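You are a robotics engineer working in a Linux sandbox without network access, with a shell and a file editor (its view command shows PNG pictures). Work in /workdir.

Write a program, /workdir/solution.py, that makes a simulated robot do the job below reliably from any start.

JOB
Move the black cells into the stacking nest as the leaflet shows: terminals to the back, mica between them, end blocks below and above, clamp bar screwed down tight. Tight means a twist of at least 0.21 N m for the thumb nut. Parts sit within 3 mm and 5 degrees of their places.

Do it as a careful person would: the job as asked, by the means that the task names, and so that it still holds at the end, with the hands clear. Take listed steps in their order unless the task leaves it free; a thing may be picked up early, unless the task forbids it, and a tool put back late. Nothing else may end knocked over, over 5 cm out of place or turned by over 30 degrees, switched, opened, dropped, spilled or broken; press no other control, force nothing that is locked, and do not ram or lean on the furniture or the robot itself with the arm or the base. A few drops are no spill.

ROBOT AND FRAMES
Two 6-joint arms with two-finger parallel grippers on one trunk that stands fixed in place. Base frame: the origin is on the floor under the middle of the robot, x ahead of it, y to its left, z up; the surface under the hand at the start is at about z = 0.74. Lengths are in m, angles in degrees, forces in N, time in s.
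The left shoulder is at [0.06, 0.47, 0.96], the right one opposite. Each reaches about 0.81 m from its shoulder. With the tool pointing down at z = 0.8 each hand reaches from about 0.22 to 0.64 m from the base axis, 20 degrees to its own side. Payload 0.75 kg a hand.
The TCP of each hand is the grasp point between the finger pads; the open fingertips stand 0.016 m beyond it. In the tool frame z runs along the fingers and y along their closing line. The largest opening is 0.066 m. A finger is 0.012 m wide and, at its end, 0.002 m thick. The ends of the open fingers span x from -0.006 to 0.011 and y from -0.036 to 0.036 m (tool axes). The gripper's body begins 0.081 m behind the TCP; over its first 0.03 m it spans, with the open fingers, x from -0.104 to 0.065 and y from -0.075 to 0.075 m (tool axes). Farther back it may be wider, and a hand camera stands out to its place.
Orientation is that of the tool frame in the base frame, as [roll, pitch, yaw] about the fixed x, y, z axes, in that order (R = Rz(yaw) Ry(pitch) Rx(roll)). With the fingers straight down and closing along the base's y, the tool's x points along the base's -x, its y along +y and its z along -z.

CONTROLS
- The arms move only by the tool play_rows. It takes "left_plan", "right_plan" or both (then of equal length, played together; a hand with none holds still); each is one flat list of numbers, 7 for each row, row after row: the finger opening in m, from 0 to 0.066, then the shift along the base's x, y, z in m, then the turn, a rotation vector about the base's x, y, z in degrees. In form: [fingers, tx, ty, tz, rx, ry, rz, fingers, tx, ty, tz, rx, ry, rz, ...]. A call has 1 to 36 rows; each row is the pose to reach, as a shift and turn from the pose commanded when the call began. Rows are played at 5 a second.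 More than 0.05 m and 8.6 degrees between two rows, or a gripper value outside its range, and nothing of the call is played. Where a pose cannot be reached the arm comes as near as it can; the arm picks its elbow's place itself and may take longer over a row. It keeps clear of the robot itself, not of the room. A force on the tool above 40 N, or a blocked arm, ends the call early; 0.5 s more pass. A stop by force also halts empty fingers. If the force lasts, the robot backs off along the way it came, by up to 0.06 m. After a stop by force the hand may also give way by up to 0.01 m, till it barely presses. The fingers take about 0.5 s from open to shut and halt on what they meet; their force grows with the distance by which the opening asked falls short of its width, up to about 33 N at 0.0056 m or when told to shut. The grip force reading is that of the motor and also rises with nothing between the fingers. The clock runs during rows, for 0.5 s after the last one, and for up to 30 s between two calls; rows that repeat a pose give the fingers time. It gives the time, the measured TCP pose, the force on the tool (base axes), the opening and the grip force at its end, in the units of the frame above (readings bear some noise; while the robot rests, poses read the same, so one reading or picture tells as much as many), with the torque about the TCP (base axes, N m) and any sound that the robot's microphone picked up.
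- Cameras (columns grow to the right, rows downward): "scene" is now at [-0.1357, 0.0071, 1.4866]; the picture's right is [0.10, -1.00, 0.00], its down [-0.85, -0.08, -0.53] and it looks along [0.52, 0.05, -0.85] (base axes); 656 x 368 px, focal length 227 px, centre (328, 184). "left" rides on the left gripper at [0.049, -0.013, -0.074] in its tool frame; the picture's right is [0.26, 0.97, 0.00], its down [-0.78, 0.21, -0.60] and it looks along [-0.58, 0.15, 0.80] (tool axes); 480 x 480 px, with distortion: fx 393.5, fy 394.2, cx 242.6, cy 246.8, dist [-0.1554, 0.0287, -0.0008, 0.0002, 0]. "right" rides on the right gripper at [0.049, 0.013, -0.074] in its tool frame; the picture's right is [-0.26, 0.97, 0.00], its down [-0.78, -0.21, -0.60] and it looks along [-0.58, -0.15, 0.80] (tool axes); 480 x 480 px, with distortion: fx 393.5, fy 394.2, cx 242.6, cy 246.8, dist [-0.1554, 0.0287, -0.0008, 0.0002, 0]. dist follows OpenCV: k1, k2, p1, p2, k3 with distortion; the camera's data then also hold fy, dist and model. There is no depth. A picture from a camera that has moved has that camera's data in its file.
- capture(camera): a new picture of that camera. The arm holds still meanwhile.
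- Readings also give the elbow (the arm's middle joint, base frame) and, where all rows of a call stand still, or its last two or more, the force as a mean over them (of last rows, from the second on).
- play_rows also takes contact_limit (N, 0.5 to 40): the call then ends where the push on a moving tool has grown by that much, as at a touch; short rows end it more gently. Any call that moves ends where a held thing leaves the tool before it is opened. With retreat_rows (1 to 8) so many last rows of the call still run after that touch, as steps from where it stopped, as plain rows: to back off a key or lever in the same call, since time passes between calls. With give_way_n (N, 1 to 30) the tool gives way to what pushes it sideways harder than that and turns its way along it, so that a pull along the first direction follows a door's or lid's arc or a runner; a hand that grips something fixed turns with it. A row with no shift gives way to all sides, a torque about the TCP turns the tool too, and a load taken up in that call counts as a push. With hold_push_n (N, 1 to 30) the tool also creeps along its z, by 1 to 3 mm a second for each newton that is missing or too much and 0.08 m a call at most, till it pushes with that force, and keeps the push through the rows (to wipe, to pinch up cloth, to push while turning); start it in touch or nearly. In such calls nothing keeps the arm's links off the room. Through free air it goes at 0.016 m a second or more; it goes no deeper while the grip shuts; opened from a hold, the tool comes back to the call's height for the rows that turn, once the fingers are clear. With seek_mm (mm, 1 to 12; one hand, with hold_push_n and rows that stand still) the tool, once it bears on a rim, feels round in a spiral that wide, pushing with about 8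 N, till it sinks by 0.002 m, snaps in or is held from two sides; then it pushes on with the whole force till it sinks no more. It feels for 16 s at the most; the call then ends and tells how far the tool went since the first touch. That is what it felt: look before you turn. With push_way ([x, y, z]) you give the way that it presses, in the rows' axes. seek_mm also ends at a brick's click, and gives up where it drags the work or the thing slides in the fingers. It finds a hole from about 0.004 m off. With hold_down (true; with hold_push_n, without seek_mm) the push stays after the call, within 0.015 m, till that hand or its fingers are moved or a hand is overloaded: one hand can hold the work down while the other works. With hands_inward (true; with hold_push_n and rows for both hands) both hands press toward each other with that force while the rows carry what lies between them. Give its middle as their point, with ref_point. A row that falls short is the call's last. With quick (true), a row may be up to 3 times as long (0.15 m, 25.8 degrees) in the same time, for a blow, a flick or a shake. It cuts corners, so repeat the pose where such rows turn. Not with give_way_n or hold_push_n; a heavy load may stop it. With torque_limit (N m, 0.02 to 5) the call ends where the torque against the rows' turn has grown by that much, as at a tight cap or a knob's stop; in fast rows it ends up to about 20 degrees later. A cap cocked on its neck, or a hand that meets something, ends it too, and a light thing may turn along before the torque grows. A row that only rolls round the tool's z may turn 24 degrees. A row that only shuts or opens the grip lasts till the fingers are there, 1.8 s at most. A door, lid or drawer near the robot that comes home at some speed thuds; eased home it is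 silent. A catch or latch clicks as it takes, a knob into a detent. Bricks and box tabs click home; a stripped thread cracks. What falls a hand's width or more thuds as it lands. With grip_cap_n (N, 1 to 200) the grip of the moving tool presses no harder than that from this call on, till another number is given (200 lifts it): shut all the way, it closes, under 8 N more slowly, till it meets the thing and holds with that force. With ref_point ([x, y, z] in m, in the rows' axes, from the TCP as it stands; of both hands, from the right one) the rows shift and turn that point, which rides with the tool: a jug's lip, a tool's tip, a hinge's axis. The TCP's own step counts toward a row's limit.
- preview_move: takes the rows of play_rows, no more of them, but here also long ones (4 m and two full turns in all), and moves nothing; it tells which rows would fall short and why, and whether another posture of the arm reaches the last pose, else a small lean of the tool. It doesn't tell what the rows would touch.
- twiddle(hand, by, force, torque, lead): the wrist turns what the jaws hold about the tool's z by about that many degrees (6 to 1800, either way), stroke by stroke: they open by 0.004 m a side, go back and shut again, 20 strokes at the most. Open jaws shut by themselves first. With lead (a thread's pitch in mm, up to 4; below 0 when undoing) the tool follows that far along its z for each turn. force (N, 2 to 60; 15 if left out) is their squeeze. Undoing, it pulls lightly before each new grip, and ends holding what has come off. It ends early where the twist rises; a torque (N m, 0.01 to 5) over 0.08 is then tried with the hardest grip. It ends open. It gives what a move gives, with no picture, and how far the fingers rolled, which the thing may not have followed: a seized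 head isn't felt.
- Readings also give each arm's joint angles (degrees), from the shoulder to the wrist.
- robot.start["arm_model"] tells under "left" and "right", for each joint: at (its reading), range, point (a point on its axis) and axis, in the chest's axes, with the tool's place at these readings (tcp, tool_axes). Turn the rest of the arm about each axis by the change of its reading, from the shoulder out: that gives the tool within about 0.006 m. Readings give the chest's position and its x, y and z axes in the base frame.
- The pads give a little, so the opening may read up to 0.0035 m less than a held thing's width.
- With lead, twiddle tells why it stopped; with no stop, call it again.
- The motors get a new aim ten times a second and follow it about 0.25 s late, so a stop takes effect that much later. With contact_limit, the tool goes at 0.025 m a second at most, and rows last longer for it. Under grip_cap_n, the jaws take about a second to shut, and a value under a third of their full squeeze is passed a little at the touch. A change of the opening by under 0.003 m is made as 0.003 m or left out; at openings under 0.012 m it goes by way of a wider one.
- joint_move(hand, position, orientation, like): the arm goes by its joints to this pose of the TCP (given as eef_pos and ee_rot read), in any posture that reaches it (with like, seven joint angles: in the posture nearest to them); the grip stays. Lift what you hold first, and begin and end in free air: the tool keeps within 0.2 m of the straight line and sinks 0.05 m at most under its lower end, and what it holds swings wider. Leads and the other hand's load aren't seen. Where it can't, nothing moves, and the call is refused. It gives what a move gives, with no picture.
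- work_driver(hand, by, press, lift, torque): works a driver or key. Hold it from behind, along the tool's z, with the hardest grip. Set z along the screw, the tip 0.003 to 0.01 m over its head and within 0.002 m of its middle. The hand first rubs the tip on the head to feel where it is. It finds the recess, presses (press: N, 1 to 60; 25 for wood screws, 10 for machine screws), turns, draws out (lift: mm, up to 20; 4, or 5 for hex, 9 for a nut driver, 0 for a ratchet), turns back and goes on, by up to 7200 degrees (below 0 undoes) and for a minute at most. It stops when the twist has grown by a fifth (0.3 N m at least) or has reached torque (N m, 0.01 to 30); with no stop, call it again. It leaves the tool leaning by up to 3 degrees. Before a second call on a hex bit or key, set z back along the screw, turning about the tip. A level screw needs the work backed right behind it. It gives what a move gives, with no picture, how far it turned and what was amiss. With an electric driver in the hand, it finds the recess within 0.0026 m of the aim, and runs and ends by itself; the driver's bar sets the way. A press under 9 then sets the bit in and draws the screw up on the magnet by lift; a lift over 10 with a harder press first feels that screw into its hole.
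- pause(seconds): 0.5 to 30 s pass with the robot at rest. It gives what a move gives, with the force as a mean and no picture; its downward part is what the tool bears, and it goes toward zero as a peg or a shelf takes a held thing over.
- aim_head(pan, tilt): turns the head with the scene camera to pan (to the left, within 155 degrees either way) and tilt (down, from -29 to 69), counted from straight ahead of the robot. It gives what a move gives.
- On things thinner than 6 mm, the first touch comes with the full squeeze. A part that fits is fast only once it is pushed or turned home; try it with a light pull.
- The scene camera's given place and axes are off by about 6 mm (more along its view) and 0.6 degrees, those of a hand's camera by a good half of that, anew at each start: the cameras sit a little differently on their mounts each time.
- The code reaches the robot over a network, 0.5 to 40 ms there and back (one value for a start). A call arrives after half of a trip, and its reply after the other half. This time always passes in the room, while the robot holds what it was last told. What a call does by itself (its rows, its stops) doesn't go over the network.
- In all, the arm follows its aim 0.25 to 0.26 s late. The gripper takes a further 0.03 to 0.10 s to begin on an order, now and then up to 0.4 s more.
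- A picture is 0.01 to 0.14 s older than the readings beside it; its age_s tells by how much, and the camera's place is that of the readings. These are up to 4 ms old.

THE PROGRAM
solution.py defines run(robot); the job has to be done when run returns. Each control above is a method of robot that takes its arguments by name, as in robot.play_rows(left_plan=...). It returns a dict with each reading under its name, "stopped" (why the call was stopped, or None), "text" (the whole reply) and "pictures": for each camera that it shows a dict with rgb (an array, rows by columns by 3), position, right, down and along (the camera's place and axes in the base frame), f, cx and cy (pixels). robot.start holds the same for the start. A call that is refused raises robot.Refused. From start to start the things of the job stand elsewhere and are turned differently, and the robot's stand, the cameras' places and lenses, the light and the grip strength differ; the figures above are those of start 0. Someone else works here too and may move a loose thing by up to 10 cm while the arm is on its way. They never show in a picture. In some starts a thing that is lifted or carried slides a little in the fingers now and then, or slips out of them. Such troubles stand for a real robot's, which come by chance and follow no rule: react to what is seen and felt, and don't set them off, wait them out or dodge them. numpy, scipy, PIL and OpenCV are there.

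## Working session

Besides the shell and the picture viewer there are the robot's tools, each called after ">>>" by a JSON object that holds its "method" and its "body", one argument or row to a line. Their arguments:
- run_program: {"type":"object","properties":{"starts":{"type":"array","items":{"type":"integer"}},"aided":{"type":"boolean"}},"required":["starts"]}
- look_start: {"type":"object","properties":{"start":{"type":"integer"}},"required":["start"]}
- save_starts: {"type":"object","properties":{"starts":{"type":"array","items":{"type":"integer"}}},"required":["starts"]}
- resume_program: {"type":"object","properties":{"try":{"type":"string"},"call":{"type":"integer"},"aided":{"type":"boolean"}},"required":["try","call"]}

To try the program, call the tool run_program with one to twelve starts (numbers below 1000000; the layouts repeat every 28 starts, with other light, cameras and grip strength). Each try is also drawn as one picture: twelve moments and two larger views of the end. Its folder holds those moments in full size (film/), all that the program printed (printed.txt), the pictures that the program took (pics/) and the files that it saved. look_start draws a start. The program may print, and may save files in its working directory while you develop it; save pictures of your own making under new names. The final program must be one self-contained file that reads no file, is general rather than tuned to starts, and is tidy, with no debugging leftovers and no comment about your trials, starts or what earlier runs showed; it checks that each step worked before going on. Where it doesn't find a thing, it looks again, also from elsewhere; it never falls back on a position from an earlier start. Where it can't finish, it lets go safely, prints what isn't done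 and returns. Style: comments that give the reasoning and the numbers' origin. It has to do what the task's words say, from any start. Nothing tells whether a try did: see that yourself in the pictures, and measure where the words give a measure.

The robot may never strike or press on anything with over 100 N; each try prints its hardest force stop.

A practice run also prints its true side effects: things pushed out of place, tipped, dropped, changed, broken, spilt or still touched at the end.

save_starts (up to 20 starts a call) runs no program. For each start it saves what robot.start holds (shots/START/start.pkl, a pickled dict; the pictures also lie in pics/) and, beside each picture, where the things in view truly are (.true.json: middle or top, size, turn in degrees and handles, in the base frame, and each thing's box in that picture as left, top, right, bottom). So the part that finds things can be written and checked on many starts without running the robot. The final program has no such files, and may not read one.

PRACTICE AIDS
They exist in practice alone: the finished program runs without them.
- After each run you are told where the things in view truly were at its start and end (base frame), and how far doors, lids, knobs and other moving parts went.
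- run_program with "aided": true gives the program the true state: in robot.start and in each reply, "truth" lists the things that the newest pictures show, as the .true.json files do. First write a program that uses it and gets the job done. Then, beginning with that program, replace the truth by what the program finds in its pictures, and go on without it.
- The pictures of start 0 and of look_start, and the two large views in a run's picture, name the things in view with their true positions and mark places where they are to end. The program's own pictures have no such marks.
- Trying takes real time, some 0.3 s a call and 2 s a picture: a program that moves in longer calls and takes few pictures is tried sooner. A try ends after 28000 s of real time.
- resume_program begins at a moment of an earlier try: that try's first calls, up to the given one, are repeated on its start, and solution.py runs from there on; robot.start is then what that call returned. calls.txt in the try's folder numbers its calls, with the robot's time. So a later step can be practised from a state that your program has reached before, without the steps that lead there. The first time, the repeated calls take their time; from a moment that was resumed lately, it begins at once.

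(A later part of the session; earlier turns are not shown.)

```bash
cd /workdir; cat src/j_job.py src/g_find.py
```

```text
# ---------------------------------------------------------------------------
# The job, in the leaflet's order.
# ---------------------------------------------------------------------------
def seats(bench):
    """Each part's kind and the pose in which it is let go."""
    kinds = STACK + ["bar"]
    tops = NEST_FLOOR + np.cumsum([SIZE[kind][2] for kind in kinds])
    return ([(kind, bench.T @ shift(z=top - SIZE[kind][2] / 2)) for kind, top in zip(kinds, tops)]
            + [("nut", bench.T @ shift(0, y, NUT_SET)) for y in (STUD_Y, -STUD_Y)])


def next_seat(bench, kind):
    return [seat for other, seat in seats(bench) if other == kind][sum(p.placed and p.kind == kind for p in bench.parts)]


def sits(part, kind, seat):
    """Whether the part is in this seat. Guides and studs hold it much closer than a picture tells."""
    if kind == "nut":                   # it may be anywhere on the thread
        seat = raised(seat, np.clip(part.T[2, 3] - seat[2, 3], NUT_HOME - NUT_SET, 0))
    steps = [between(seat @ turn("z", yaw), part.T) / spread([4, 4, 4.5], [6, 6, 10]) for yaw in TURNS[kind]]
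    return part.kind == kind and abs(np.array(steps)).max(1).min() < 1


def bring(bench, parts, to_seat=True):
    """Bring one of these like parts to its seat, laying it down on the way where that is needed; or only lay it down."""
    kind = parts[0].kind
    seat = next_seat(bench, kind)
    for tries in range(4):
        plan = Plan(bench, kind, seat)
        arm = take(bench, plan, parts)
        part = arm.held
        if to_seat:
            set_in(bench, plan, arm, tries)
        if not arm.held:
            if (part.share < 0.45 or not sits(part, kind, seat)) and not look_closely(bench, part):
                raise Trouble(f"the {kind} doesn't show in its seat")
            part.placed = sits(part, kind, seat)
        else:
            lay_down(bench, plan, arm)
        if part.placed or not to_seat:
            return
        parts = [part]
    raise Trouble(f"the {kind} didn't get to its seat")


def next_step(bench):
    """Do what comes next, by what is known of the bench. Returns False when nothing is left to do."""
    places = seats(bench)
    placed = [part for part in bench.parts if part.placed]
    slack = [part for part in placed if part.kind == "nut" and not part.tight]
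    if slack:
        screw_down(bench, slack[0])
        return True
    if len(placed) == len(places):
        return False
    kind, seat = places[len(placed)]
    for part in bench.loose():
        if bench.in_the_nest(part):     # it has slipped, or was let go and hangs
            part.placed = look_closely(bench, part) and sits(part, kind, seat)
            if not part.placed:
                bring(bench, [part], part.kind == kind)
            return True
    # A nut behind the nest is only within reach over the empty nest, so it is brought to the front first.
    behind = [nut for nut in bench.loose("nut") if apply(inv(bench.T), nut.T[:3, 3])[0] > 0]
    if behind and not placed:
        bring(bench, behind, to_seat=False)
    elif bench.loose(kind):
        bring(bench, bench.loose(kind))
    else:
        raise Trouble(f"no {kind} is to be found")
    return True


def get_clear(bench):
    """After a trouble: rise, and lay down what is still held."""
    for arm in bench.arms:
        if arm.parked:
            continue
        part = arm.held
        if not holds(arm):
            if part:                    # a move stops where the part leaves the hand, so it is first looked for under it
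                arm.held, part.T = None, bench.resting(part, raised(arm.tool @ part.T, -HOVER))
            arm.fingers(max(arm.opening + 10 * MM, 40 * MM), 3)
        if bench.rise(arm, 40 * MM):    # the shoulder alone lifts the hand off whatever it rests on
            arm.follow([arm.q - (0, 3, 0, 0, 0, 0)], pace=0.5, free=False)
        if arm.held:
            look_at_held(bench, arm, unsure=True)
            lay_down(bench, Plan(bench, part.kind, next_seat(bench, part.kind)), arm)


def run(robot):
    robot = Counting(robot)  # DEV
    bench, troubles, shaken = Bench(robot), 0, False
    if RESUME: bench = restore(robot, RESUME)  # DEV
    while troubles < 25:
        try:
            if bench.T is None:
                find_bench(bench)
                find_parts(bench, anew=False)
            elif shaken:
                get_clear(bench)
                find_parts(bench, anew=True)
            shaken = False
            checkpoint(bench, str(sum(part.placed for part in bench.parts)))  # DEV
            if STOP(bench): break  # DEV
            if not next_step(bench):
                break
        except (Trouble, robot.Refused) as trouble:
            print("Trouble:", trouble)
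            troubles, shaken = troubles + 1, True
    dump()  # DEV
    try:
        if shaken and bench.T is not None:
            get_clear(bench)
        for arm in bench.arms:
            bench.park(arm)
    except (Trouble, robot.Refused) as trouble:
        print("Trouble:", trouble)
    left = [kind for kind, count in WANTED.items() if sum(part.kind == kind and part.placed for part in bench.parts) < count]
    if left or sum(part.tight for part in bench.parts) < 2:
        print("Not done: the nuts aren't both tight." + "".join(f" A {kind} isn't in place." for kind in left))
    else:
        print("Done: the stack is built and clamped.")


# ---------------------------------------------------------------------------
# Finding the fixture and the parts.
# ---------------------------------------------------------------------------
WANTED = {"cell": 6, "mica": 5, "block": 2, "bar": 1, "nut": 2}
MADE_OF = {"cell": ("black", "red"), "mica": ("tan",), "block": ("metal", "grey", "white"), "bar": ("orange",),
           "nut": ("black",)}
MAP_STEP = 3 * MM
MAP = np.stack(np.meshgrid(np.arange(-0.25, 0.36, MAP_STEP), np.arange(-0.6, 0.6, MAP_STEP), indexing="ij"), -1)
HEAD_DOUBT = np.diag(spread(6, 0.6) ** 2)               # how far off the head camera's given pose is


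def find_fixture(picture):
    """The bench frame, from the head camera's picture; None if the fixture doesn't show."""
    best = (-np.inf, None)
    for x, y in itertools.product(np.arange(0.36, 0.62, 0.05), np.arange(-0.25, 0.26, 0.05)):
        fixture = Thing(BENCH + FIXTURE, shift(x, y, BENCH_Z), spread([50, 50, 0.1], [0.01, 0.01, 10]))
        view = View(picture, [fixture], picture.T, np.eye(4), HEAD_DOUBT / 100)
        best = max(best, (view.search(40, range(-9, 10, 3), fixture, width=6), view), key=lambda pair: pair[0])
    view = best[1].fit().fit()
    return view.things[0].T if view.things[0].share > 0.35 else None


def from_above(bench, view, height):
    """Maps of the bench at a height: the stuff that is seen, the stuff that is foreseen, and what is in sight."""
    picture = view.picture
    X = apply(inv(view.tool @ view.mount) @ bench.T, np.dstack([MAP, np.full(MAP.shape[:2], height)]))
    uv = picture.pixel(X)
    in_sight = picture.inside(uv) & (X[..., 2] > 0)
    seen, foreseen = np.zeros((2,) + in_sight.shape, int)
    seen[in_sight] = picture.stuffs()[tuple(np.round(uv[in_sight]).astype(int).T[::-1])]
    depth, foreseen[in_sight], _ = view.cast(uv[in_sight])
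    in_sight[in_sight] = depth > X[in_sight, 2] - 25 * MM
    return seen, foreseen, in_sight


def find_backdrop(bench, view):
    """Boxes for what stands behind the fixture, such as the leaflet: it begins where the green bench ends for long."""
    seen, _, in_sight = from_above(bench, view, 0.0)
    covered = cv2.blur(np.where(in_sight, seen != STUFF["green"], 0.5).astype(np.float32), (9, 1))
    boxes, depth = Boxes(), round(0.09 / MAP_STEP)      # deeper than any part that lies there
    first = np.searchsorted(MAP[:, 0, 0], 0.14)
    for j in range(0, MAP.shape[1], 10):
        feet = [i for i in range(first, len(MAP) - depth) if covered[i, j] > 0.8 and covered[i:i + depth, j].mean() > 0.9]
        if feet:                        # the leaflet leans back by some 30 degrees; 20 are reckoned with
            boxes += Boxes.of(((0, 200), (-20, 20), (0, 320))).at(shift(*MAP[feet[0], j]) @ turn("y", 20))
    return boxes


def likely_places(kind, maps):
    """Where the maps show a patch of the kind's size and colour that nothing known accounts for: x, y and heading."""
    def mean(image, patch):
        return cv2.filter2D(image.astype(np.float32), -1, patch / patch.sum(), borderType=cv2.BORDER_CONSTANT)

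    seen, foreseen, in_sight = maps
    own = [STUFF[name] for name in MADE_OF[kind]]
    evidence = np.where(np.isin(seen, own), 1.0 - np.isin(foreseen, own), -1.0) * in_sight
    count = int(np.hypot(*SIZE[kind][:2]) / 2 / MAP_STEP) + 7
    offsets = np.stack(np.meshgrid(*[np.arange(-count, count + 1) * MAP_STEP] * 2, indexing="ij"), -1)
    yaws, scores = range(0, 180, 180 if kind == "nut" else 5), []
    for yaw in yaws:
        local = abs(offsets @ turn("z", yaw)[:2, :2])
        beyond = np.hypot(*local.T) - SIZE[kind][0] / 2 if kind == "nut" else (local - SIZE[kind][:2] / 2).max(-1)
        inside, ring = beyond < -MM, (beyond > 9 * MM) & (beyond < 18 * MM)
        label = 1.0
        if kind == "cell":              # two black ends with the bright label between them
            inside &= local[..., 1] > 42 * MM
            label = mean(seen == STUFF["metal"], (local < (12 * MM, 28 * MM)).all(-1))
        scores.append(mean(evidence, inside) - 1.5 * mean(evidence > 0, ring) + label - 1)
    # Beyond these bounds are the bench's dark front edge and the next table.
    score = np.where((MAP[..., 0] > -0.22) & (abs(MAP[..., 1]) < 0.5), np.max(scores, 0), -1)
    yaw = np.array(yaws)[np.argmax(scores, 0)]
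    for _ in range(WANTED[kind] + 4):
        best = np.unravel_index(score.argmax(), score.shape)
        if score[best] < (-0.15 if kind == "cell" else 0.2):   # cells lie close together, which lowers their scores
            return
        say('  candidate', kind, MAP[best] * 1000, yaw[best], round(float(score[best]), 2))  # DEV
        yield (*MAP[best], yaw[best])
        local = abs((MAP - MAP[best]) @ turn("z", yaw[best])[:2, :2])
        score[(local < 0.8 * SIZE[kind][:2]).all(-1)] = -1


def missing(bench):
    return [kind for kind, count in WANTED.items() if sum(part.kind == kind for part in bench.parts) < count]


def terminals_first(view, T):
    """A cell's pose, turned round if its red terminal shows at the other side."""
    ways = [T, T @ turn("z", 180)]
    tab = np.array([(x, y, 7) for x in (19, 22, 25) for y in (34, 42, 50)]) * MM
    uv = np.array([view.picture.pixel(apply(inv(view.tool @ view.mount) @ way, tab)) for way in ways])
    redness = pick(view.picture.colour, uv)[..., 1].mean(1)
    return ways[int(redness[1] > redness[0] + 0.15)]


def can_lie(bench, part, T):
    """Whether there is room for the part at T. The backdrop's boxes are ample, so only its middle has to be clear of them."""
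    return (gaps(T, part.boxes, bench.obstacles(part, fixed=False) + FIXTURE_BOXES.at(bench.T))[0] > -6 * MM
            and gaps(T, Boxes(np.eye(4), [10 * MM] * 3), bench.backdrop.at(bench.T))[0] > 0)


def discover(bench, view, level):
    """Add the missing parts that the view shows lying about that high over the bench."""
    for kind in missing(bench):
        eye, top = (view.tool @ view.mount)[:3, 3], level + SIZE[kind][2]
        for x, y, yaw in likely_places(kind, from_above(bench, view, top)):
            part, T = Part(kind, None, ROUGHLY), bench.T @ shift(x, y, top) @ turn("z", yaw)
            sight = T[:3, 3] - eye
            for _ in range(2):          # along the line of sight to the height at which it rests
                part.T = bench.resting(part, T)
                T[:3, 3] += sight * np.clip(part.T[2, 3] + part.size[2] / 2 - T[2, 3], -0.012, 0.012) / sight[2]
            if abs(part.T[2, 3] + part.size[2] / 2 - T[2, 3]) > 12 * MM:
                continue
            without = view.merit()
            view.things.insert(0, Thing(SOLIDS[kind], part.T))
            bench.match(view, 0, [(T, ROUGHLY) for T in bench.ways_to_lie(part, part.T)], 20)
            thing = view.things[0]
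            say('    fit', thing.matched, thing.seen, rel(bench, thing.T), 'gain', view.merit(thing) - without, can_lie(bench, part, thing.T))  # DEV
            # A copy on top of a known part also fits fairly well, but it explains no more of the picture than that did.
            if thing.share > 0.45 and view.merit(thing) > without + 3 and can_lie(bench, part, thing.T):
                part.T = thing.T = thing.expected = terminals_first(view, thing.T) if kind == "cell" else thing.T
                bench.parts.append(part)
                if kind not in missing(bench):
                    break
            else:
                view.things.pop(0)


def head_view(bench, picture):
    """Fit the head camera's view, and forget the parts that it clearly doesn't show in their places."""
    things = [Thing(SOLIDS[part.kind], part.T) for part in bench.parts]
    view = View(picture, things + [Thing(BENCH + FIXTURE, bench.T)], picture.T, np.eye(4), HEAD_DOUBT)
    view.search(16)
    view.fit()
    for part, thing in list(zip(bench.parts, things)):
        say('  head', part.kind, rel(bench, part.T), thing.matched, thing.seen)  # DEV
        if not bench.in_the_nest(part) and thing.seen > 20 and thing.share < 0.5:
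            bench.parts.remove(part)
            view.things.remove(thing)
    return view


def find_bench(bench):
    """Find the fixture with the head camera, and measure each hand's camera and each arm's errors against it."""
    for arm in bench.arms:
        bench.park(arm)
    for pan, tilt in ((0, 50), (15, 62), (-15, 40)):
        bench.robot.aim_head(pan=pan, tilt=tilt)
        picture = Picture(bench.robot.capture(camera="scene")["pictures"]["scene"])
        T = find_fixture(picture)
        if T is not None:
            break
    else:
        raise Trouble("the stacking nest isn't to be seen")
    bench.T = T
    view = head_view(bench, picture)
    for _ in range(2):                  # parts hide edges of the fixture, so the first fit, without them, is a little off
        bench.parts, view.things = [], view.fit().things[-1:]
        bench.backdrop = find_backdrop(bench, view)
        discover(bench, view, 8 * MM)
    bench.T = upright(picture.T @ inv(view.tool) @ T)
    bench.T[2, 3] = BENCH_Z
    for part in bench.parts:
        part.T = bench.T @ inv(T) @ part.T
    debug_view(bench, None, view, None)  # DEV
    for arm in bench.arms[::-1]:
        bench.go_and_see(arm, apply(bench.T, (-0.05, 0.18 * arm.side, 0)))


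def look_closely(bench, part):
    """Look at a part with the nearer hand's camera, else with the other's. Returns whether it is there."""
    point = part.T[:3, 3]
    arms = sorted(bench.arms, key=lambda arm: np.linalg.norm(point - arm.shoulder))
    return any(bench.go_and_see(arm, point, part) and part.share > 0.45 for arm in arms)


def confirm(bench):
    """Look closely at each part that is only roughly known, and forget those that aren't there or are known twice."""
    for part in sorted(bench.loose(), key=lambda part: -part.T[1, 3]):
        if np.array_equal(part.sd, ROUGHLY) and not (
                look_closely(bench, part) and gaps(part.T, part.boxes, bench.obstacles(part, fixed=False))[0] > -6 * MM):
            say('not confirmed', part.kind, rel(bench, part.T))  # DEV
            bench.parts.remove(part)


def find_parts(bench, anew):
    """Find the missing parts, with the hands' cameras what the head camera doesn't show. anew: doubt all that is loose."""
    # A part that has slipped may also lie in the nest or across the guides.
    levels = [8 * MM, max([part.T[2, 3] + part.size[2] / 2 - BENCH_Z for part in bench.parts if part.placed] + [NEST_FLOOR]),
              GUIDE_TOP]
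    for part in bench.loose() if anew else ():
        part.sd = ROUGHLY
    for n in range(2):                  # only what a close look has shown to be gone is searched for
        if missing(bench) if n else anew:
            for arm in bench.arms:
                bench.park(arm)
            view = head_view(bench, Picture(bench.robot.capture(camera="scene")["pictures"]["scene"]))
            for level in levels:
                discover(bench, view, level)
            debug_view(bench, None, view, None)  # DEV
        confirm(bench)
    left, right = bench.arms
    for arm, x, y in ((left, 110, 0), (left, 100, 300), (left, -120, 300), (left, -120, 50),
                      (right, 110, -50), (right, 100, -300), (right, -120, -300), (right, -120, 0)):
        view = missing(bench) and bench.go_and_see(arm, apply(bench.T, (x * MM, y * MM, 0)))
        for level in levels if view else ():
            discover(bench, view, level)
        confirm(bench)
    say('missing', missing(bench))  # DEV
```

```bash
cd /workdir; cat src/f_bench.py
```

```text
# ---------------------------------------------------------------------------
# The bench with what is known to lie on it.
# ---------------------------------------------------------------------------
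ROUGHLY = spread([6, 6, 1.5], [2, 2, 5])                # how well a part's pose is known from afar
AMPLE = 36 * MM                                         # room on the way: a stretched arm sags by 20 mm as it sets off


class Part:
    def __init__(self, kind, T, sd):
        self.kind, self.size = kind, SIZE[kind]
        self.T, self.sd = T, sd         # in the base frame; while it is held, in the tool's
        self.placed = self.tight = False
        self.tried = []                 # the arms and grips that it has been taken by
        self.taken_at = None            # the tool's pose when it gripped the part
        self.seen, self.share = 0, 0.0  # how it showed in the last picture, see Thing

    @property
    def boxes(self):
        if self.kind == "nut":          # four strips make an octagon
            return Boxes([turn("z", yaw) for yaw in (0, 45, 90, 135)], [self.size * (0.5, 0.2, 0.5)] * 4)
        return Boxes(np.eye(4), self.size / 2)


class Bench:
    def __init__(self, robot):
        self.robot = robot
        self.arms = [Arm(robot, "left"), Arm(robot, "right")]
        self.T, self.parts, self.backdrop = None, [], Boxes()

    def lying(self):
        return [part for part in self.parts if all(part is not arm.held for arm in self.arms)]

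    def loose(self, kind=None):
        return [part for part in self.parts if not part.placed and kind in (None, part.kind)]

    def obstacles(self, *without, fixed=True):
        return sum((part.boxes.at(part.T) for part in self.lying() if part not in without),
                   (FIXTURE_BOXES + self.backdrop).at(self.T) + DECK if fixed and self.T is not None else Boxes())

    def in_the_nest(self, part):
        return (abs(apply(inv(self.T), part.T[:3, 3])[:2]) < (55 * MM, 115 * MM)).all()

    def resting(self, part, T):
        """The pose in which the part would lie at T's place and heading: its middle as low as what is under it allows."""
        T, support = upright(T), self.obstacles(part, fixed=False) + FIXTURE_BOXES.at(self.T)
        x, y, z = apply(inv(self.T), T[:3, 3])
        askew = wrap(heading(T) - heading(self.T), 180)
        if part.kind in STACK and abs(x) < 15 * MM and abs(y) < 20 * MM and abs(askew) < 12 and z < GUIDE_TOP:
            T = self.T @ shift(z=z) @ turn("z", heading(T) - heading(self.T) - askew)       # the guides hold it in the middle
        grid = np.array([(x, y, 0) for x in np.linspace(-0.5, 0.5, 14) for y in np.linspace(-0.47, 0.47, 25)]) * part.size
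        if part.kind == "nut":          # it stands on its boss
            T[2, 3] = np.median(support.top(apply(T, grid / 2))) + part.size[2] / 2
            return T
        under = support.top(apply(T, grid))
        # The underside is the plane over all these points that is lowest in the middle.
        z, a, b = linprog([1, 0, 0], -np.c_[np.ones(len(grid)), grid[:, :2]], -under, bounds=(None, None)).x
        T[2, 3] = z + part.size[2] / 2 * np.sqrt(1 + a * a + b * b)
        return T @ turn("y", -np.degrees(np.arctan(a))) @ turn("x", np.degrees(np.arctan(b)))

    def room(self, arm, q, obstacles, opening, far=0.03):
        """The least distance of the arm from the obstacles, for rows of angles."""
        tool, link, forearm = arm.links(q)
        fingers, body = finger_boxes(opening), body_boxes(arm.side)
        return np.min([gaps(tool, fingers, obstacles, far) + 3 * MM,        # their boxes are ample
                       gaps(tool, body, obstacles, far), gaps(link, LINK_BOXES, obstacles, far),
                       gaps(forearm, FOREARM_BOXES, obstacles, far),
                       gaps(forward(arm.shoulder, q)[0], fingers + body, DECK, far)], 0)    # the robot goes by its readings

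    def ways_to_lie(self, part, T):
        """The poses in which the part may rest about there: near an edge it may have tipped or not."""
        ways = []
        for x, y in ((0, 0), (7, 0), (-7, 0), (0, 7), (0, -7)):
            way = self.resting(part, shift(x * MM, y * MM) @ T)
            way[:2, 3] = T[:2, 3]
            if all(abs(between(way, other) / spread(3, 3)).max() > 1 for other in ways):
                ways.append(way)
        return ways + [way @ turn("z", 180) for way in ways if part.kind == "cell"]

    def match(self, view, n, guesses, reach, spares=(), slides=False):
        """Fit the view's thing n from each guess of a pose and spread, and keep the best; spares serve where none fits well.

        slides: it is long, so that its sides also fit where it has shifted along them."""
        best, most = view.things[n], -np.inf

        def attempt(T, sd, reach, handicap):
            nonlocal best, most
            view.things[n] = thing = Thing(best.solids, T, sd, best.rides)
            view.search(reach, (-6, -3, 0, 3, 6), thing)
            view.fit(thing)
            merit = view.merit(thing)
            say('     guess', thing.matched, thing.seen, merit, u(between(guesses[0][0], thing.T))) if VERBOSE else 0  # DEV
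            if merit > most + (3 + 0.05 * best.seen) * handicap:    # earlier guesses are likelier
                best, most = thing, merit
            view.things[n] = best

        for T, sd in guesses:
            attempt(T, sd, reach, 1)
        for T, sd in spares:
            if best.share <= 0.72:
                attempt(T, sd, reach, 2.5)
        ends = view.ends_fit(n, best.T) if slides else np.inf
        if ends < 4:
            shifted = [best.T @ shift(y=y * MM) for y in sorted(range(-100, 101, 2), key=abs)]
            fits = [view.ends_fit(n, T) for T in shifted]
            SLID.append((ends, max(fits), sorted(range(-100, 101, 2), key=abs)[np.argmax(fits)]))  # DEV
            if max(fits) >= 4:          # the more of its ends is amiss, the more readily it is taken to have shifted
                attempt(shifted[np.argmax(fits)], spread(2, 1), 3, max(1 + ends / 5, 0))

    def guesses(self, arm, part, unsure):
        """Likely poses of a part with their spreads, and less likely ones."""
        loosely = spread(5, 6)
        if part is not arm.held:
            likely = [(T, ROUGHLY) for T in self.ways_to_lie(part, part.T)] if unsure else [(part.T, part.sd)]
            return likely, [] if part.placed else [(part.T, spread(8, 10))]
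        # The pads turn a part square and push it to the middle. It slips most easily by turning about the closing line.
        across = part.T[:3, 0] * np.sign(part.T[1, 0])
        square = about(TIP, pose(R=Rotation.align_vectors([(0, 1, 0)], [across])[0].as_matrix())) @ part.T
        square[1, 3] = 0
        likely = ([(square, spread(3, 4)), (part.T, spread(3, 4))] if unsure
                  else [(part.T, spread(0.3, 0.25)), (part.T, spread(2, [1, 3, 1]))])
        slipped = [about(TIP, turn("y", angle)) @ square for angle in (0, 8, -8, 18, -18, 30, -30, 45, -45, 65, -65)]
        slipped[3:3] = [square @ shift(y=y * MM) for y in (12, -12)]
        return likely, [(T, loosely) for T in slipped]

    def look(self, arm, focus=None, unsure=False):
        """Take a picture with the arm's camera and correct the poses of the tool and of the parts in view.

        The part in focus is searched for more widely; unsure: it may also lie in another way than was thought."""
        calibrate = not arm.calibrated and not arm.held
        debug_before(self, arm, focus, unsure, calibrate)  # DEV
        picture = Picture(self.robot.capture(camera=arm.name)["pictures"][arm.name])
        arm.note_picture(picture)
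        doubt, slopes = arm.expect()
        parts = self.lying() + [arm.held] * (arm.held is not None)
        view = View(picture, [Thing(SOLIDS[part.kind], part.T, part.sd, part is arm.held) for part in parts]
                    + [Thing(finger_solids(arm.opening), np.eye(4), rides=True), Thing(BENCH + FIXTURE, self.T)],
                    arm.tool, arm.mount, doubt)
        if np.degrees(np.sqrt(doubt.diagonal()[3:].max())) > 1.5:
            view.search(70, (-8, -4, 0, 4, 8), width=5)
        view.search(21, (-2, 0, 2))
        if calibrate:                   # the search only shifts the picture, so several depths are tried
            self.match(view, len(parts), [(pose(arm.mount[:3, 2] * depth * MM), spread(3, 0.2)) for depth in (0, -4, 4, -8, 8)], 33)
        if focus:
            likely, spares = self.guesses(arm, focus, unsure)
            self.match(view, parts.index(focus), likely, 45 if unsure else 24, spares,
                       slides=focus.kind != "nut" and not focus.placed)
        view.fit()
        if calibrate:                   # the fingers are where the tool is: what differs is the camera's place
            fingers = view.things[len(parts)]
            view.mount, view.tool, fingers.T = inv(fingers.T) @ arm.mount, view.tool @ fingers.T, np.eye(4)
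            arm.mount, arm.calibrated = view.mount, fingers.share > 0.88    # less means that a finger's edge is missed
        arm.learn(view, slopes)
        for part, thing in zip(parts, view.things):
            part.seen, part.share = thing.seen, thing.share
            near = np.linalg.norm(view.relative(thing)[:3, 3]) < 0.42      # from farther off a fit is no better than ROUGHLY
            if thing.share > (0.45 if part is focus else 0.6) and (near or part is focus):
                part.T, part.sd = thing.T, np.maximum(thing.sd_left, spread(1, 0.7))
        debug_view(self, arm, view, focus and view.things[parts.index(focus)])  # DEV
        return view

    def travel(self, arm, goal, opening=None):
        """Go to a true pose: straight up as far as needed, across by the joints, straight down."""
        obstacles, start = self.obstacles(), arm.tool
        wide = max(arm.opening, opening or 0)

        def room(q):
            held = gaps(arm.links(q)[0], arm.held.boxes.at(arm.held.T), obstacles, AMPLE) if arm.held else 1.0
            return np.minimum(self.room(arm, q, obstacles, wide, AMPLE), held)

        ends = room(np.vstack([arm.q, arm.angles(goal)]))
        for height in min(start[2, 3], goal[2, 3]) + np.arange(0, 0.36, 0.02):
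            a, b = (raised(T, max(0, height - T[2, 3])) for T in (start, goal))
            up = arm.line(a, start)
            down = np.vstack([arm.line(b, goal)[::-1], arm.angles(goal)])
            count = int(abs(down[0] - up[-1]).max() / 1.5) + 2
            across = np.linspace(up[-1], down[0], count)
            # Near its ends the way may be as tight as the ends are; farther off it needs ample room.
            tcp = arm.links(across)[0][:, :3, 3]
            need = np.minimum(AMPLE, np.minimum(ends[0] + 0.6 * np.linalg.norm(tcp - start[:3, 3], axis=1),
                                                ends[1] + 0.5 * np.linalg.norm(tcp - goal[:3, 3], axis=1)))
            if ((room(across) >= need - MM).all() and room(up).min() >= min(ends[0], 4 * MM) - 2 * MM
                    and room(down).min() >= min(ends[1], 4 * MM) - 2 * MM):
                stopped = arm.follow(np.vstack([up, across, down]), opening)
                if stopped:
                    raise Trouble(f"the {arm.name} arm was stopped on its way: {stopped}")
                return
        raise Trouble(f"no free way for the {arm.name} arm")

    def rise(self, arm, height):
        """Go up, and a little aside where that gives more room: a hand that rubs on a guide jams if it is pulled straight up."""
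        obstacles, best = self.obstacles(), (-np.inf, None)
        for x, y in itertools.product((0, -5 * MM, 5 * MM), repeat=2):
            aside = shift(x, y, min(height, 20 * MM)) @ arm.tool
            path = np.vstack([arm.line(aside), arm.line(raised(aside, max(height - 20 * MM, 0)), aside)])
            room = np.minimum(self.room(arm, path, obstacles, arm.opening), 9 * MM)
            if arm.held:
                room = np.minimum(room, gaps(arm.links(path)[0], arm.held.boxes.at(arm.held.T), obstacles) + 8 * MM)
            best = max(best, (room.mean() - 0.2 * np.hypot(x, y), path), key=lambda pair: pair[0])
        return arm.follow(best[1], pace=0.5, free=False)

    def park(self, arm):
        """Fold the arm at its own side, out of the other's way and of the head camera's view."""
        if not arm.parked:
            self.travel(arm, arm.links(np.array([5 * arm.side, -5, 105, 0, 80, 0]))[0][0])
            arm.parked = True

    def go_and_see(self, arm, point, focus=None):
        """Look at a point, clear of the fingers, from as upright a pose as the arm reaches. Returns the view, or None."""
        for lean, distance in itertools.product(range(-10, 56, 5), (0.32, 0.38)):
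            R = (turn("z", bearing(point - arm.shoulder)) @ turn("y", 180 - lean))[:3, :3]
            T = pose(point - R @ (arm.mount[:3, 3] + distance * np.array([-0.38, 0, 0.92])), R)
            q = arm.angles(T)
            if ((q > LOWEST + 20) & (q < HIGHEST - 10)).all() and self.room(arm, q, self.obstacles(), 0.066)[0] > 25 * MM:
                self.use(arm)
                self.travel(arm, T, 0.066)
                return self.look(arm, focus, focus is not None)
        return None

    def use(self, arm):
        """Make way for this arm."""
        for other in self.arms:
            if other is not arm:
                self.park(other)
```

```bash
cd /workdir; ls runs/044_start178/v09*; cat mont.py; cat dev.py; sed -n 440,545p runs/044_start178/log.txt | grep -v -E "head|candidate|  fit" | cut -c1-220
```

```text
runs/044_start178/v090.jpg
runs/044_start178/v091.jpg
runs/044_start178/v092.jpg
runs/044_start178/v093.jpg
runs/044_start178/v094.jpg
runs/044_start178/v095.jpg
runs/044_start178/v096.jpg
runs/044_start178/v097.jpg
runs/044_start178/v098.jpg
runs/044_start178/v099.jpg
import sys,cv2,numpy as np,os
def mont(files,out,cols=3,scale=1.0,rot=False):
    ims=[]
    for f in files:
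        im=cv2.imread(f) if isinstance(f,str) else f.copy()
        if rot: im=np.ascontiguousarray(im[::-1,::-1])
        if scale!=1: im=cv2.resize(im,None,fx=scale,fy=scale,interpolation=cv2.INTER_CUBIC if scale>1 else cv2.INTER_AREA)
        if isinstance(f,str): cv2.putText(im,os.path.basename(f)[:-4],(5,20),0,0.6,(0,0,255),2)
        ims.append(im)
    H=max(i.shape[0] for i in ims);W=max(i.shape[1] for i in ims)
    ims=[cv2.copyMakeBorder(i,0,H-i.shape[0],0,W-i.shape[1],0) for i in ims]
    while len(ims)%cols: ims.append(np.zeros_like(ims[0]))
    cv2.imwrite(out,np.vstack([np.hstack(ims[i:i+cols]) for i in range(0,len(ims),cols)]))
if __name__=='__main__':
    out,cols,scale,rot=sys.argv[1],int(sys.argv[2]),float(sys.argv[3]),int(sys.argv[4])
    mont(sys.argv[5:],out,cols,scale,rot)
import pickle,json,sys,time,glob
for _f in sorted(glob.glob('/workdir/src/[a-z]_*.py'))+['/workdir/debug.py']: exec(compile(open(_f).read(),_f,'exec'))
from mont import mont
def toolpose(r,h): return pose(r[h+'_eef_pos'],Rotation.from_euler('xyz',r[h+'_ee_rot'],degrees=True).as_matrix())
class Fake:
    Refused=KeyError
    def joint_move(s,**k): raise KeyError
    def __init__(s,n): s.start=pickle.load(open(f'/workdir/shots/{n}/start.pkl','rb'))
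def truths(n):
    TT={}
    for c in('scene','left','right'):
        for t in json.load(open(f'/workdir/shots/{n}/pics/000_{c}.true.json'))['things']: TT[tuple(t['centre'])]=t
    return list(TT.values())
def truebench(n):
    B=Bench(Fake(n)); TT=truths(n)
    c=np.array([t['centre'] for t in TT if t['name']=='black cell']).mean(0)
    B.T=shift(round(c[0]+0.007,2),round(c[1]-0.2935,2),0.74)
    B.parts=[Part(KIND[t['name']],truthpose(t),spread([2,2,1],[1,1,2])) for t in TT]
    for p,t in zip(B.parts,TT):
        if t['tilt']>1: p.T=B.resting(p,p.T)
    return B
def loadpic(f):
    d=json.load(open(f[:-4]+'.json')); d['rgb']=cv2.imread(f)[:,:,::-1]; return d
class Replay:
    calls=0; start={}
    def __init__(s,f): s.f=f
    def capture(s,camera): return {'pictures':{camera:loadpic(s.f)}}
def relook(run,n):
    run=glob.glob(f'/workdir/runs/{run}*')[0]; before=pickle.load(open(run+'/log.pkl','rb'))[2]
    k=[b[0] for b in before].index(n); _,st,a,f,unsure,cal=before[k]
    pics=[p for p in sorted(glob.glob(run+'/pics/*.png'),key=lambda p:int(os.path.basename(p).split('_')[0])) if 'scene' not in p and '/000_' not in p]
    pics=pics[len(pics)-len(before):]
    B=restore(Replay(pics[k]),st); B.arms[a].calibrated=not cal; return B,B.look(B.arms[a],None if f is None else B.parts[f],unsure)
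  look102 c333 right fix 239/260 d=[ 0.2  0.2 -1.1  0.   0.2  0.1]
  look103 c335 right fix 248/297 d=[-0.1 -0.4  0.2 -0.3  0.   0.1]
  look104 c337 right fix 337/399 d=[ 0.2 -0.1 -0.3 -0.2  0.1 -0.1]
  look105 c339 right fix 489/602 d=[-0.4 -0.1  0.3  0.3  0.4 -0. ]
    missing ['mica', 'nut']
CHECKPOINT 8 call 339 t=680.8,699.5 cpu=160
  look106 c341 right fix 80/115 d=[ 0.5 -1.3  0.7 -0.3 -0.1  0.1] | 159/159 d=[-0.4  0.3  0.8  0.2 -0.1  0.1]
    take mica right lean-0.0 tilt0.0 yaw0.0 x0.0 al-0.0 d-4.0 off [ 1.2  0.8 30.1  0.9  1.4  0. ]
  look107 c345 right fix 72/114 d=[-0.1 -0.1 -0.   0.   0.  -0. ] | 171/171 d=[ 0. -0. -0. -0. -0. -0.]
    take mica right lean-0.0 tilt0.0 yaw0.0 x0.0 al0.0 d-4.0 off [ 0.3  0.  19.6  0.   0.2  0.2]
    at grip [ 0.8  0.4  0.2 -0.  -0.1  0.2] touch False F[-0.1, -0.2, 1.3] T[0.02, 0.1, 0.04] 
    opening 0.051 32.5
  look108 c349 right fix 35/55 d=[ 0.2 -0.   0.  -0.  -0.  -0. ] | 182/183 d=[-0.2 -0.1 -0.1  0.1 -0.1  0.1]
    held lean-0.2 tilt-0.1 yaw0.1 x0.1 al0.6 d-4.3 at [-48.6, -378.6, 47.3, 0.2, -0.0, 0.3] 0.051
    to seat 0.1 [0. 0. 0. 0. 0.] fall 4
  look109 c351 right fix 400/423 d=[-0.6 -0.6 -0.5  0.2  0.1  0. ] | 176/176 d=[ 0.  -0.   0.   0.  -0.1 -0. ]
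    held lean-0.3 tilt-0.1 yaw0.1 x0.1 al0.6 d-4.2 at [-2.6, 1.6, 165.5, 0.0, 0.1, 0.4] 0.051
  look110 c354 right fix 424/450 d=[-0.   0.2 -0.  -0.  -0.   0. ] | 174/177 d=[ 0.  0.  0.  0. -0. -0.]
    held lean-0.3 tilt-0.1 yaw0.1 x0.1 al0.6 d-4.2 at [-1.1, 0.5, 156.4, -0.1, 0.2, 0.2] 0.051
      lower [ 0.5 -0.7  0.4  0.  -0.   0.2] F[-0.2, 0.6, 1.0] T[-0.06, 0.05, -0.01] 
  look111 c356 right fix 504/530 d=[-0.   0.2  0.1  0.  -0.   0. ] | 177/180 d=[ 0. -0. -0. -0. -0. -0.]
    held lean-0.3 tilt-0.1 yaw0.1 x0.1 al0.5 d-4.3 at [0.1, 0.0, 138.4, 0.0, 0.0, 0.2] 0.051
    entered 14 14 [0.1 0.  0.4 0.  0.  0.2]
    caught
  look112 c361 right fix 389/412 d=[-0.  -0.2 -0.1 -0.  -0.   0. ] | 151/171 d=[-0.1 -0.4 -2.7  0.4 -0.8 -0.2]
    held lean-1.2 tilt-0.5 yaw-0.1 x0.6 al0.8 d-6.9 at [-0.2, -0.3, 160.9, -0.9, 0.6, -0.0] 0.0507
      lower [-0.6 -0.1 -0.6 -0.1  0.   0.2] F[1.0, 0.8, 1.1] T[-0.05, 0.06, -0.01] 
  look113 c363 right fix 502/528 d=[ 0.1  0.2 -0.   0.  -0.  -0. ] | 163/183 d=[-0.1 -0.  -0.1  0.  -0.  -0. ]
    held lean-1.2 tilt-0.5 yaw-0.1 x0.6 al0.9 d-7.0 at [-0.8, 0.1, 137.5, 0.0, 0.0, 0.2] 0.0507
    entered 15 14 [-0.8  0.1 -0.6  0.   0.   0.2]
      lower [ 0.8  0.   3.5  0.3 -0.3 -0.1] F[-2.8, -2.6, 6.4] T[0.07, -0.23, 0.01] 
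      lower [ 0.3  0.2  3.5  0.1  0.  -0. ] F[-9.5, -7.4, 7.0] T[0.03, -0.19, 0.08] 
      lower [ 0.   0.   3.4  0.  -0.1 -0. ] F[-3.8, -3.3, 8.3] T[0.01, 0.01, 0.01] 
    release [0.3, 0.3, 107.8, 0.0, -0.1, 0.0] F[-3.8, -3.3, 8.3] T[0.01, 0.01, 0.01]  room [11.] [ 35.9  51.1  57.5   2.9  70.6 129.3]
  look114 c369 right fix 608/663 d=[-0.  -0.   0.4  0.   0.   0. ] | 174/182 d=[ 0.1  0.6  2.8 -0.1 -0.1 -0.1]
    rests [0.1, 0.6, 103.3, -0.1, -0.1, -0.1] 0.93
CHECKPOINT 9 call 370 t=680.8,750.7 cpu=170
  look115 c373 left fix 90/112 d=[ 0.1 -0.1 -0.2  0.1 -0.1 -0.1] | 283/368 d=[ 0.5 -1.8 -0.2  0.1 -0.5 -0.2]
    take cell left lean-15.0 tilt0.0 yaw0.0 x-0.0 al-6.0 d-4.0 off [ 2.2  0.8 31.7  0.5  3.3  0.1]
  look116 c375 left fix 78/97 d=[-0.1 -0.5  0.4  0.  -0.2  0. ] | 283/430 d=[-0.2 -0.3 -0.2 -0.1  0.8  0.3]
    take cell left lean-15.0 tilt0.0 yaw0.0 x0.0 al-6.0 d-4.0 off [ 0.7  0.1 19.7  0.5  0.7  0. ]
    at grip [ 1.6 -0.6  1.5 -0.2 -0.2 -0. ] touch False F[-5.0, 1.0, 0.6] T[0.06, 0.04, -0.03] 
    opening 0.0515 32.8
  look117 c379 left fix 56/69 d=[-0.   0.  -0.1  0.   0.  -0. ] | 286/395 d=[ 0.2  0.8  0.4 -3.4 -0.6 -0.8]
    held lean-15.7 tilt3.5 yaw0.2 x-0.9 al-5.3 d-2.0 at [81.6, 380.6, 50.7, -1.1, -4.3, 179.8] 0.0515
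    to seat inf [0. 0. 0. 0. 0.] fall 0
    lay cell [-185.0, 30.0, 7.0, 0.0, 0.0, 180.0] [1.2]
  look118 c382 left fix 24/31 d=[-0.8  1.7 -0.4  0.4  0.2  0. ] | 272/370 d=[-0.  -0.1 -0.1  0.   0.1  0.1]
    held lean-15.6 tilt3.5 yaw0.2 x-0.8 al-5.3 d-2.1 at [-186.7, 32.6, 33.8, -0.9, -0.4, 179.8] 0.0515
  look119 c385 left fix 28/33 d=[-0.2  0.1  0.2  0.   0.  -0. ] | 338/436 d=[ 0.   0.2 -1.2  0.4  0.8  0.4]
    held lean-14.8 tilt-0.5 yaw0.3 x-0.2 al-5.0 d-3.1 at [-184.9, 30.6, 17.6, 0.5, 4.0, 179.7] 0.0515
  look120 c389 left fix 26/30 d=[ 0.1 -0.7  0.1 -0.1 -0.1 -0.1] | 384/444 d=[ 0.  -0.1 -0.1  0.1  0.   0.1]
    held lean-14.8 tilt-0.5 yaw0.3 x-0.1 al-5.0 d-3.2 at [-186.5, 31.9, 13.4, -0.6, -0.4, -179.8] 0.0515
      lower [-0.1 -0.1  1.2  0.1  0.2 -0.1] F[-3.9, 7.6, 2.0] T[-0.23, -0.08, -0.04] 
    laid [-185.1, 29.9, 8.2, -0.1, -0.2, 179.9] F[-3.9, 7.6, 2.0] T[-0.23, -0.08, -0.04] 
  look121 c393 left fix 29/36 d=[ 0.   0.1 -0.4  0.1 -0.   0. ] | 310/444 d=[-0.1  0.1  0.6 -0.6 -0.3  0. ]
    rests [-185.2, 30.0, 7.6, 0.6, 0.3, 179.9] 0.69
  look122 c397 right fix 59/89 d=[-0.7  1.9  0.5  0.3  0.1 -0. ] | 273/348 d=[-0.1  1.1 -1.4 -0.6  0.9 -0. ]
    take cell right lean-0.0 tilt0.0 yaw180.0 x0.0 al0.0 d-4.0 off [ 1.5  2.7 33.2  0.6  0.9  0. ]
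  look123 c399 right fix 43/77 d=[-0.1 -0.1 -0.1 -0.   0.   0. ] | 281/370 d=[ 0.  -0.1  0.  -0.1  0.1  0. ]
    take cell right lean-0.0 tilt0.0 yaw180.0 x-0.0 al0.0 d-4.0 off [ 0.3  0.5 19.3  0.2  0.2  0.2]
    at grip [ 1.   0.4  0.1 -0.2 -0.1  0.2] touch False F[-2.4, -3.0, 1.8] T[-0.11, 0.08, 0.03] 
    opening 0.0515 33.5
  look124 c403 right fix 46/82 d=[-0.   0.1  0.1  0.1  0.  -0. ] | 256/352 d=[ 0.1 -0.5 -0.7  1.8  0.7  0. ]
    held lean0.5 tilt-1.8 yaw-180.0 x-0.7 al-1.3 d-4.5 at [-186.7, 29.9, 37.8, 0.4, -3.3, 179.9] 0.0515
    to seat 0.0 [0. 0. 0. 0. 0.] fall 1
  look125 c406 right fix 231/251 d=[ 0.2 -0.1 -0.7 -0.2  0.  -0.1] | 238/326 d=[ 0.  -0.  -0.   0.  -0.1 -0. ]
    held lean0.3 tilt-1.8 yaw180.0 x-0.7 al-1.3 d-4.6 at [-0.3, -1.2, 168.8, -0.3, 0.4, -0.2] 0.0515
  look126 c410 right fix 240/272 d=[-0.3  0.2 -0.2 -0.  -0.   0. ] | 250/337 d=[-0.1  0.1  0.2 -1.3 -0.4  0. ]
    held lean-0.1 tilt-0.5 yaw-180.0 x-0.5 al-1.5 d-4.3 at [-1.7, 1.2, 160.7, 0.4, 1.5, 0.2] 0.0515
  look127 c412 right fix 255/281 d=[ 0.2  0.1 -0.   0.  -0.  -0. ] | 253/331 d=[-0.   0.1  0.1 -0.8 -0.1  0. ]
    held lean-0.2 tilt0.3 yaw-180.0 x-0.4 al-1.5 d-4.2 at [-0.8, 1.4, 161.5, 0.5, 1.1, -0.2] 0.0515
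      lower [ 0.1  0.3  0.  -0.1 -0.2 -0. ] F[1.2, -0.1, -0.4] T[-0.01, 0.09, -0.03] 
  look128 c414 right fix 330/369 d=[-0.1  0.2 -0.   0.  -0.   0. ] | 241/316 d=[-0.  0. -0.  0. -0. -0.]
    held lean-0.2 tilt0.3 yaw-180.0 x-0.4 al-1.5 d-4.3 at [-0.2, 1.2, 143.8, 0.1, -0.3, -0.0] 0.0515
    entered 14 14 [-0.2  1.2  0.2  0.1 -0.3 -0. ]
      lower [ 0.6 -0.4 -0.   0.1 -0.3  0.1] F[1.3, -0.1, 1.6] T[0.1, 0.03, -0.03] 
    release [0.5, 0.8, 110.0, 0.1, -0.3, 0.1] F[1.3, -0.1, 1.6] T[0.1, 0.03, -0.03]  room [9.3] [ 36.7  51.7  55.2   1.9  72.8 -49.7]
  look129 c418 right fix 499/582 d=[ 0.2 -0.   0.  -0.  -0.   0.1] | 228/342 d=[ 0.4  1.4  0.6  0.4 -2.   0.2]
    rests [0.4, 1.4, 109.6, 0.4, -2.0, 0.2] 0.66
CHECKPOINT 10 call 419 t=811.0,855.0 cpu=198
Trouble: no mica is to be found
```

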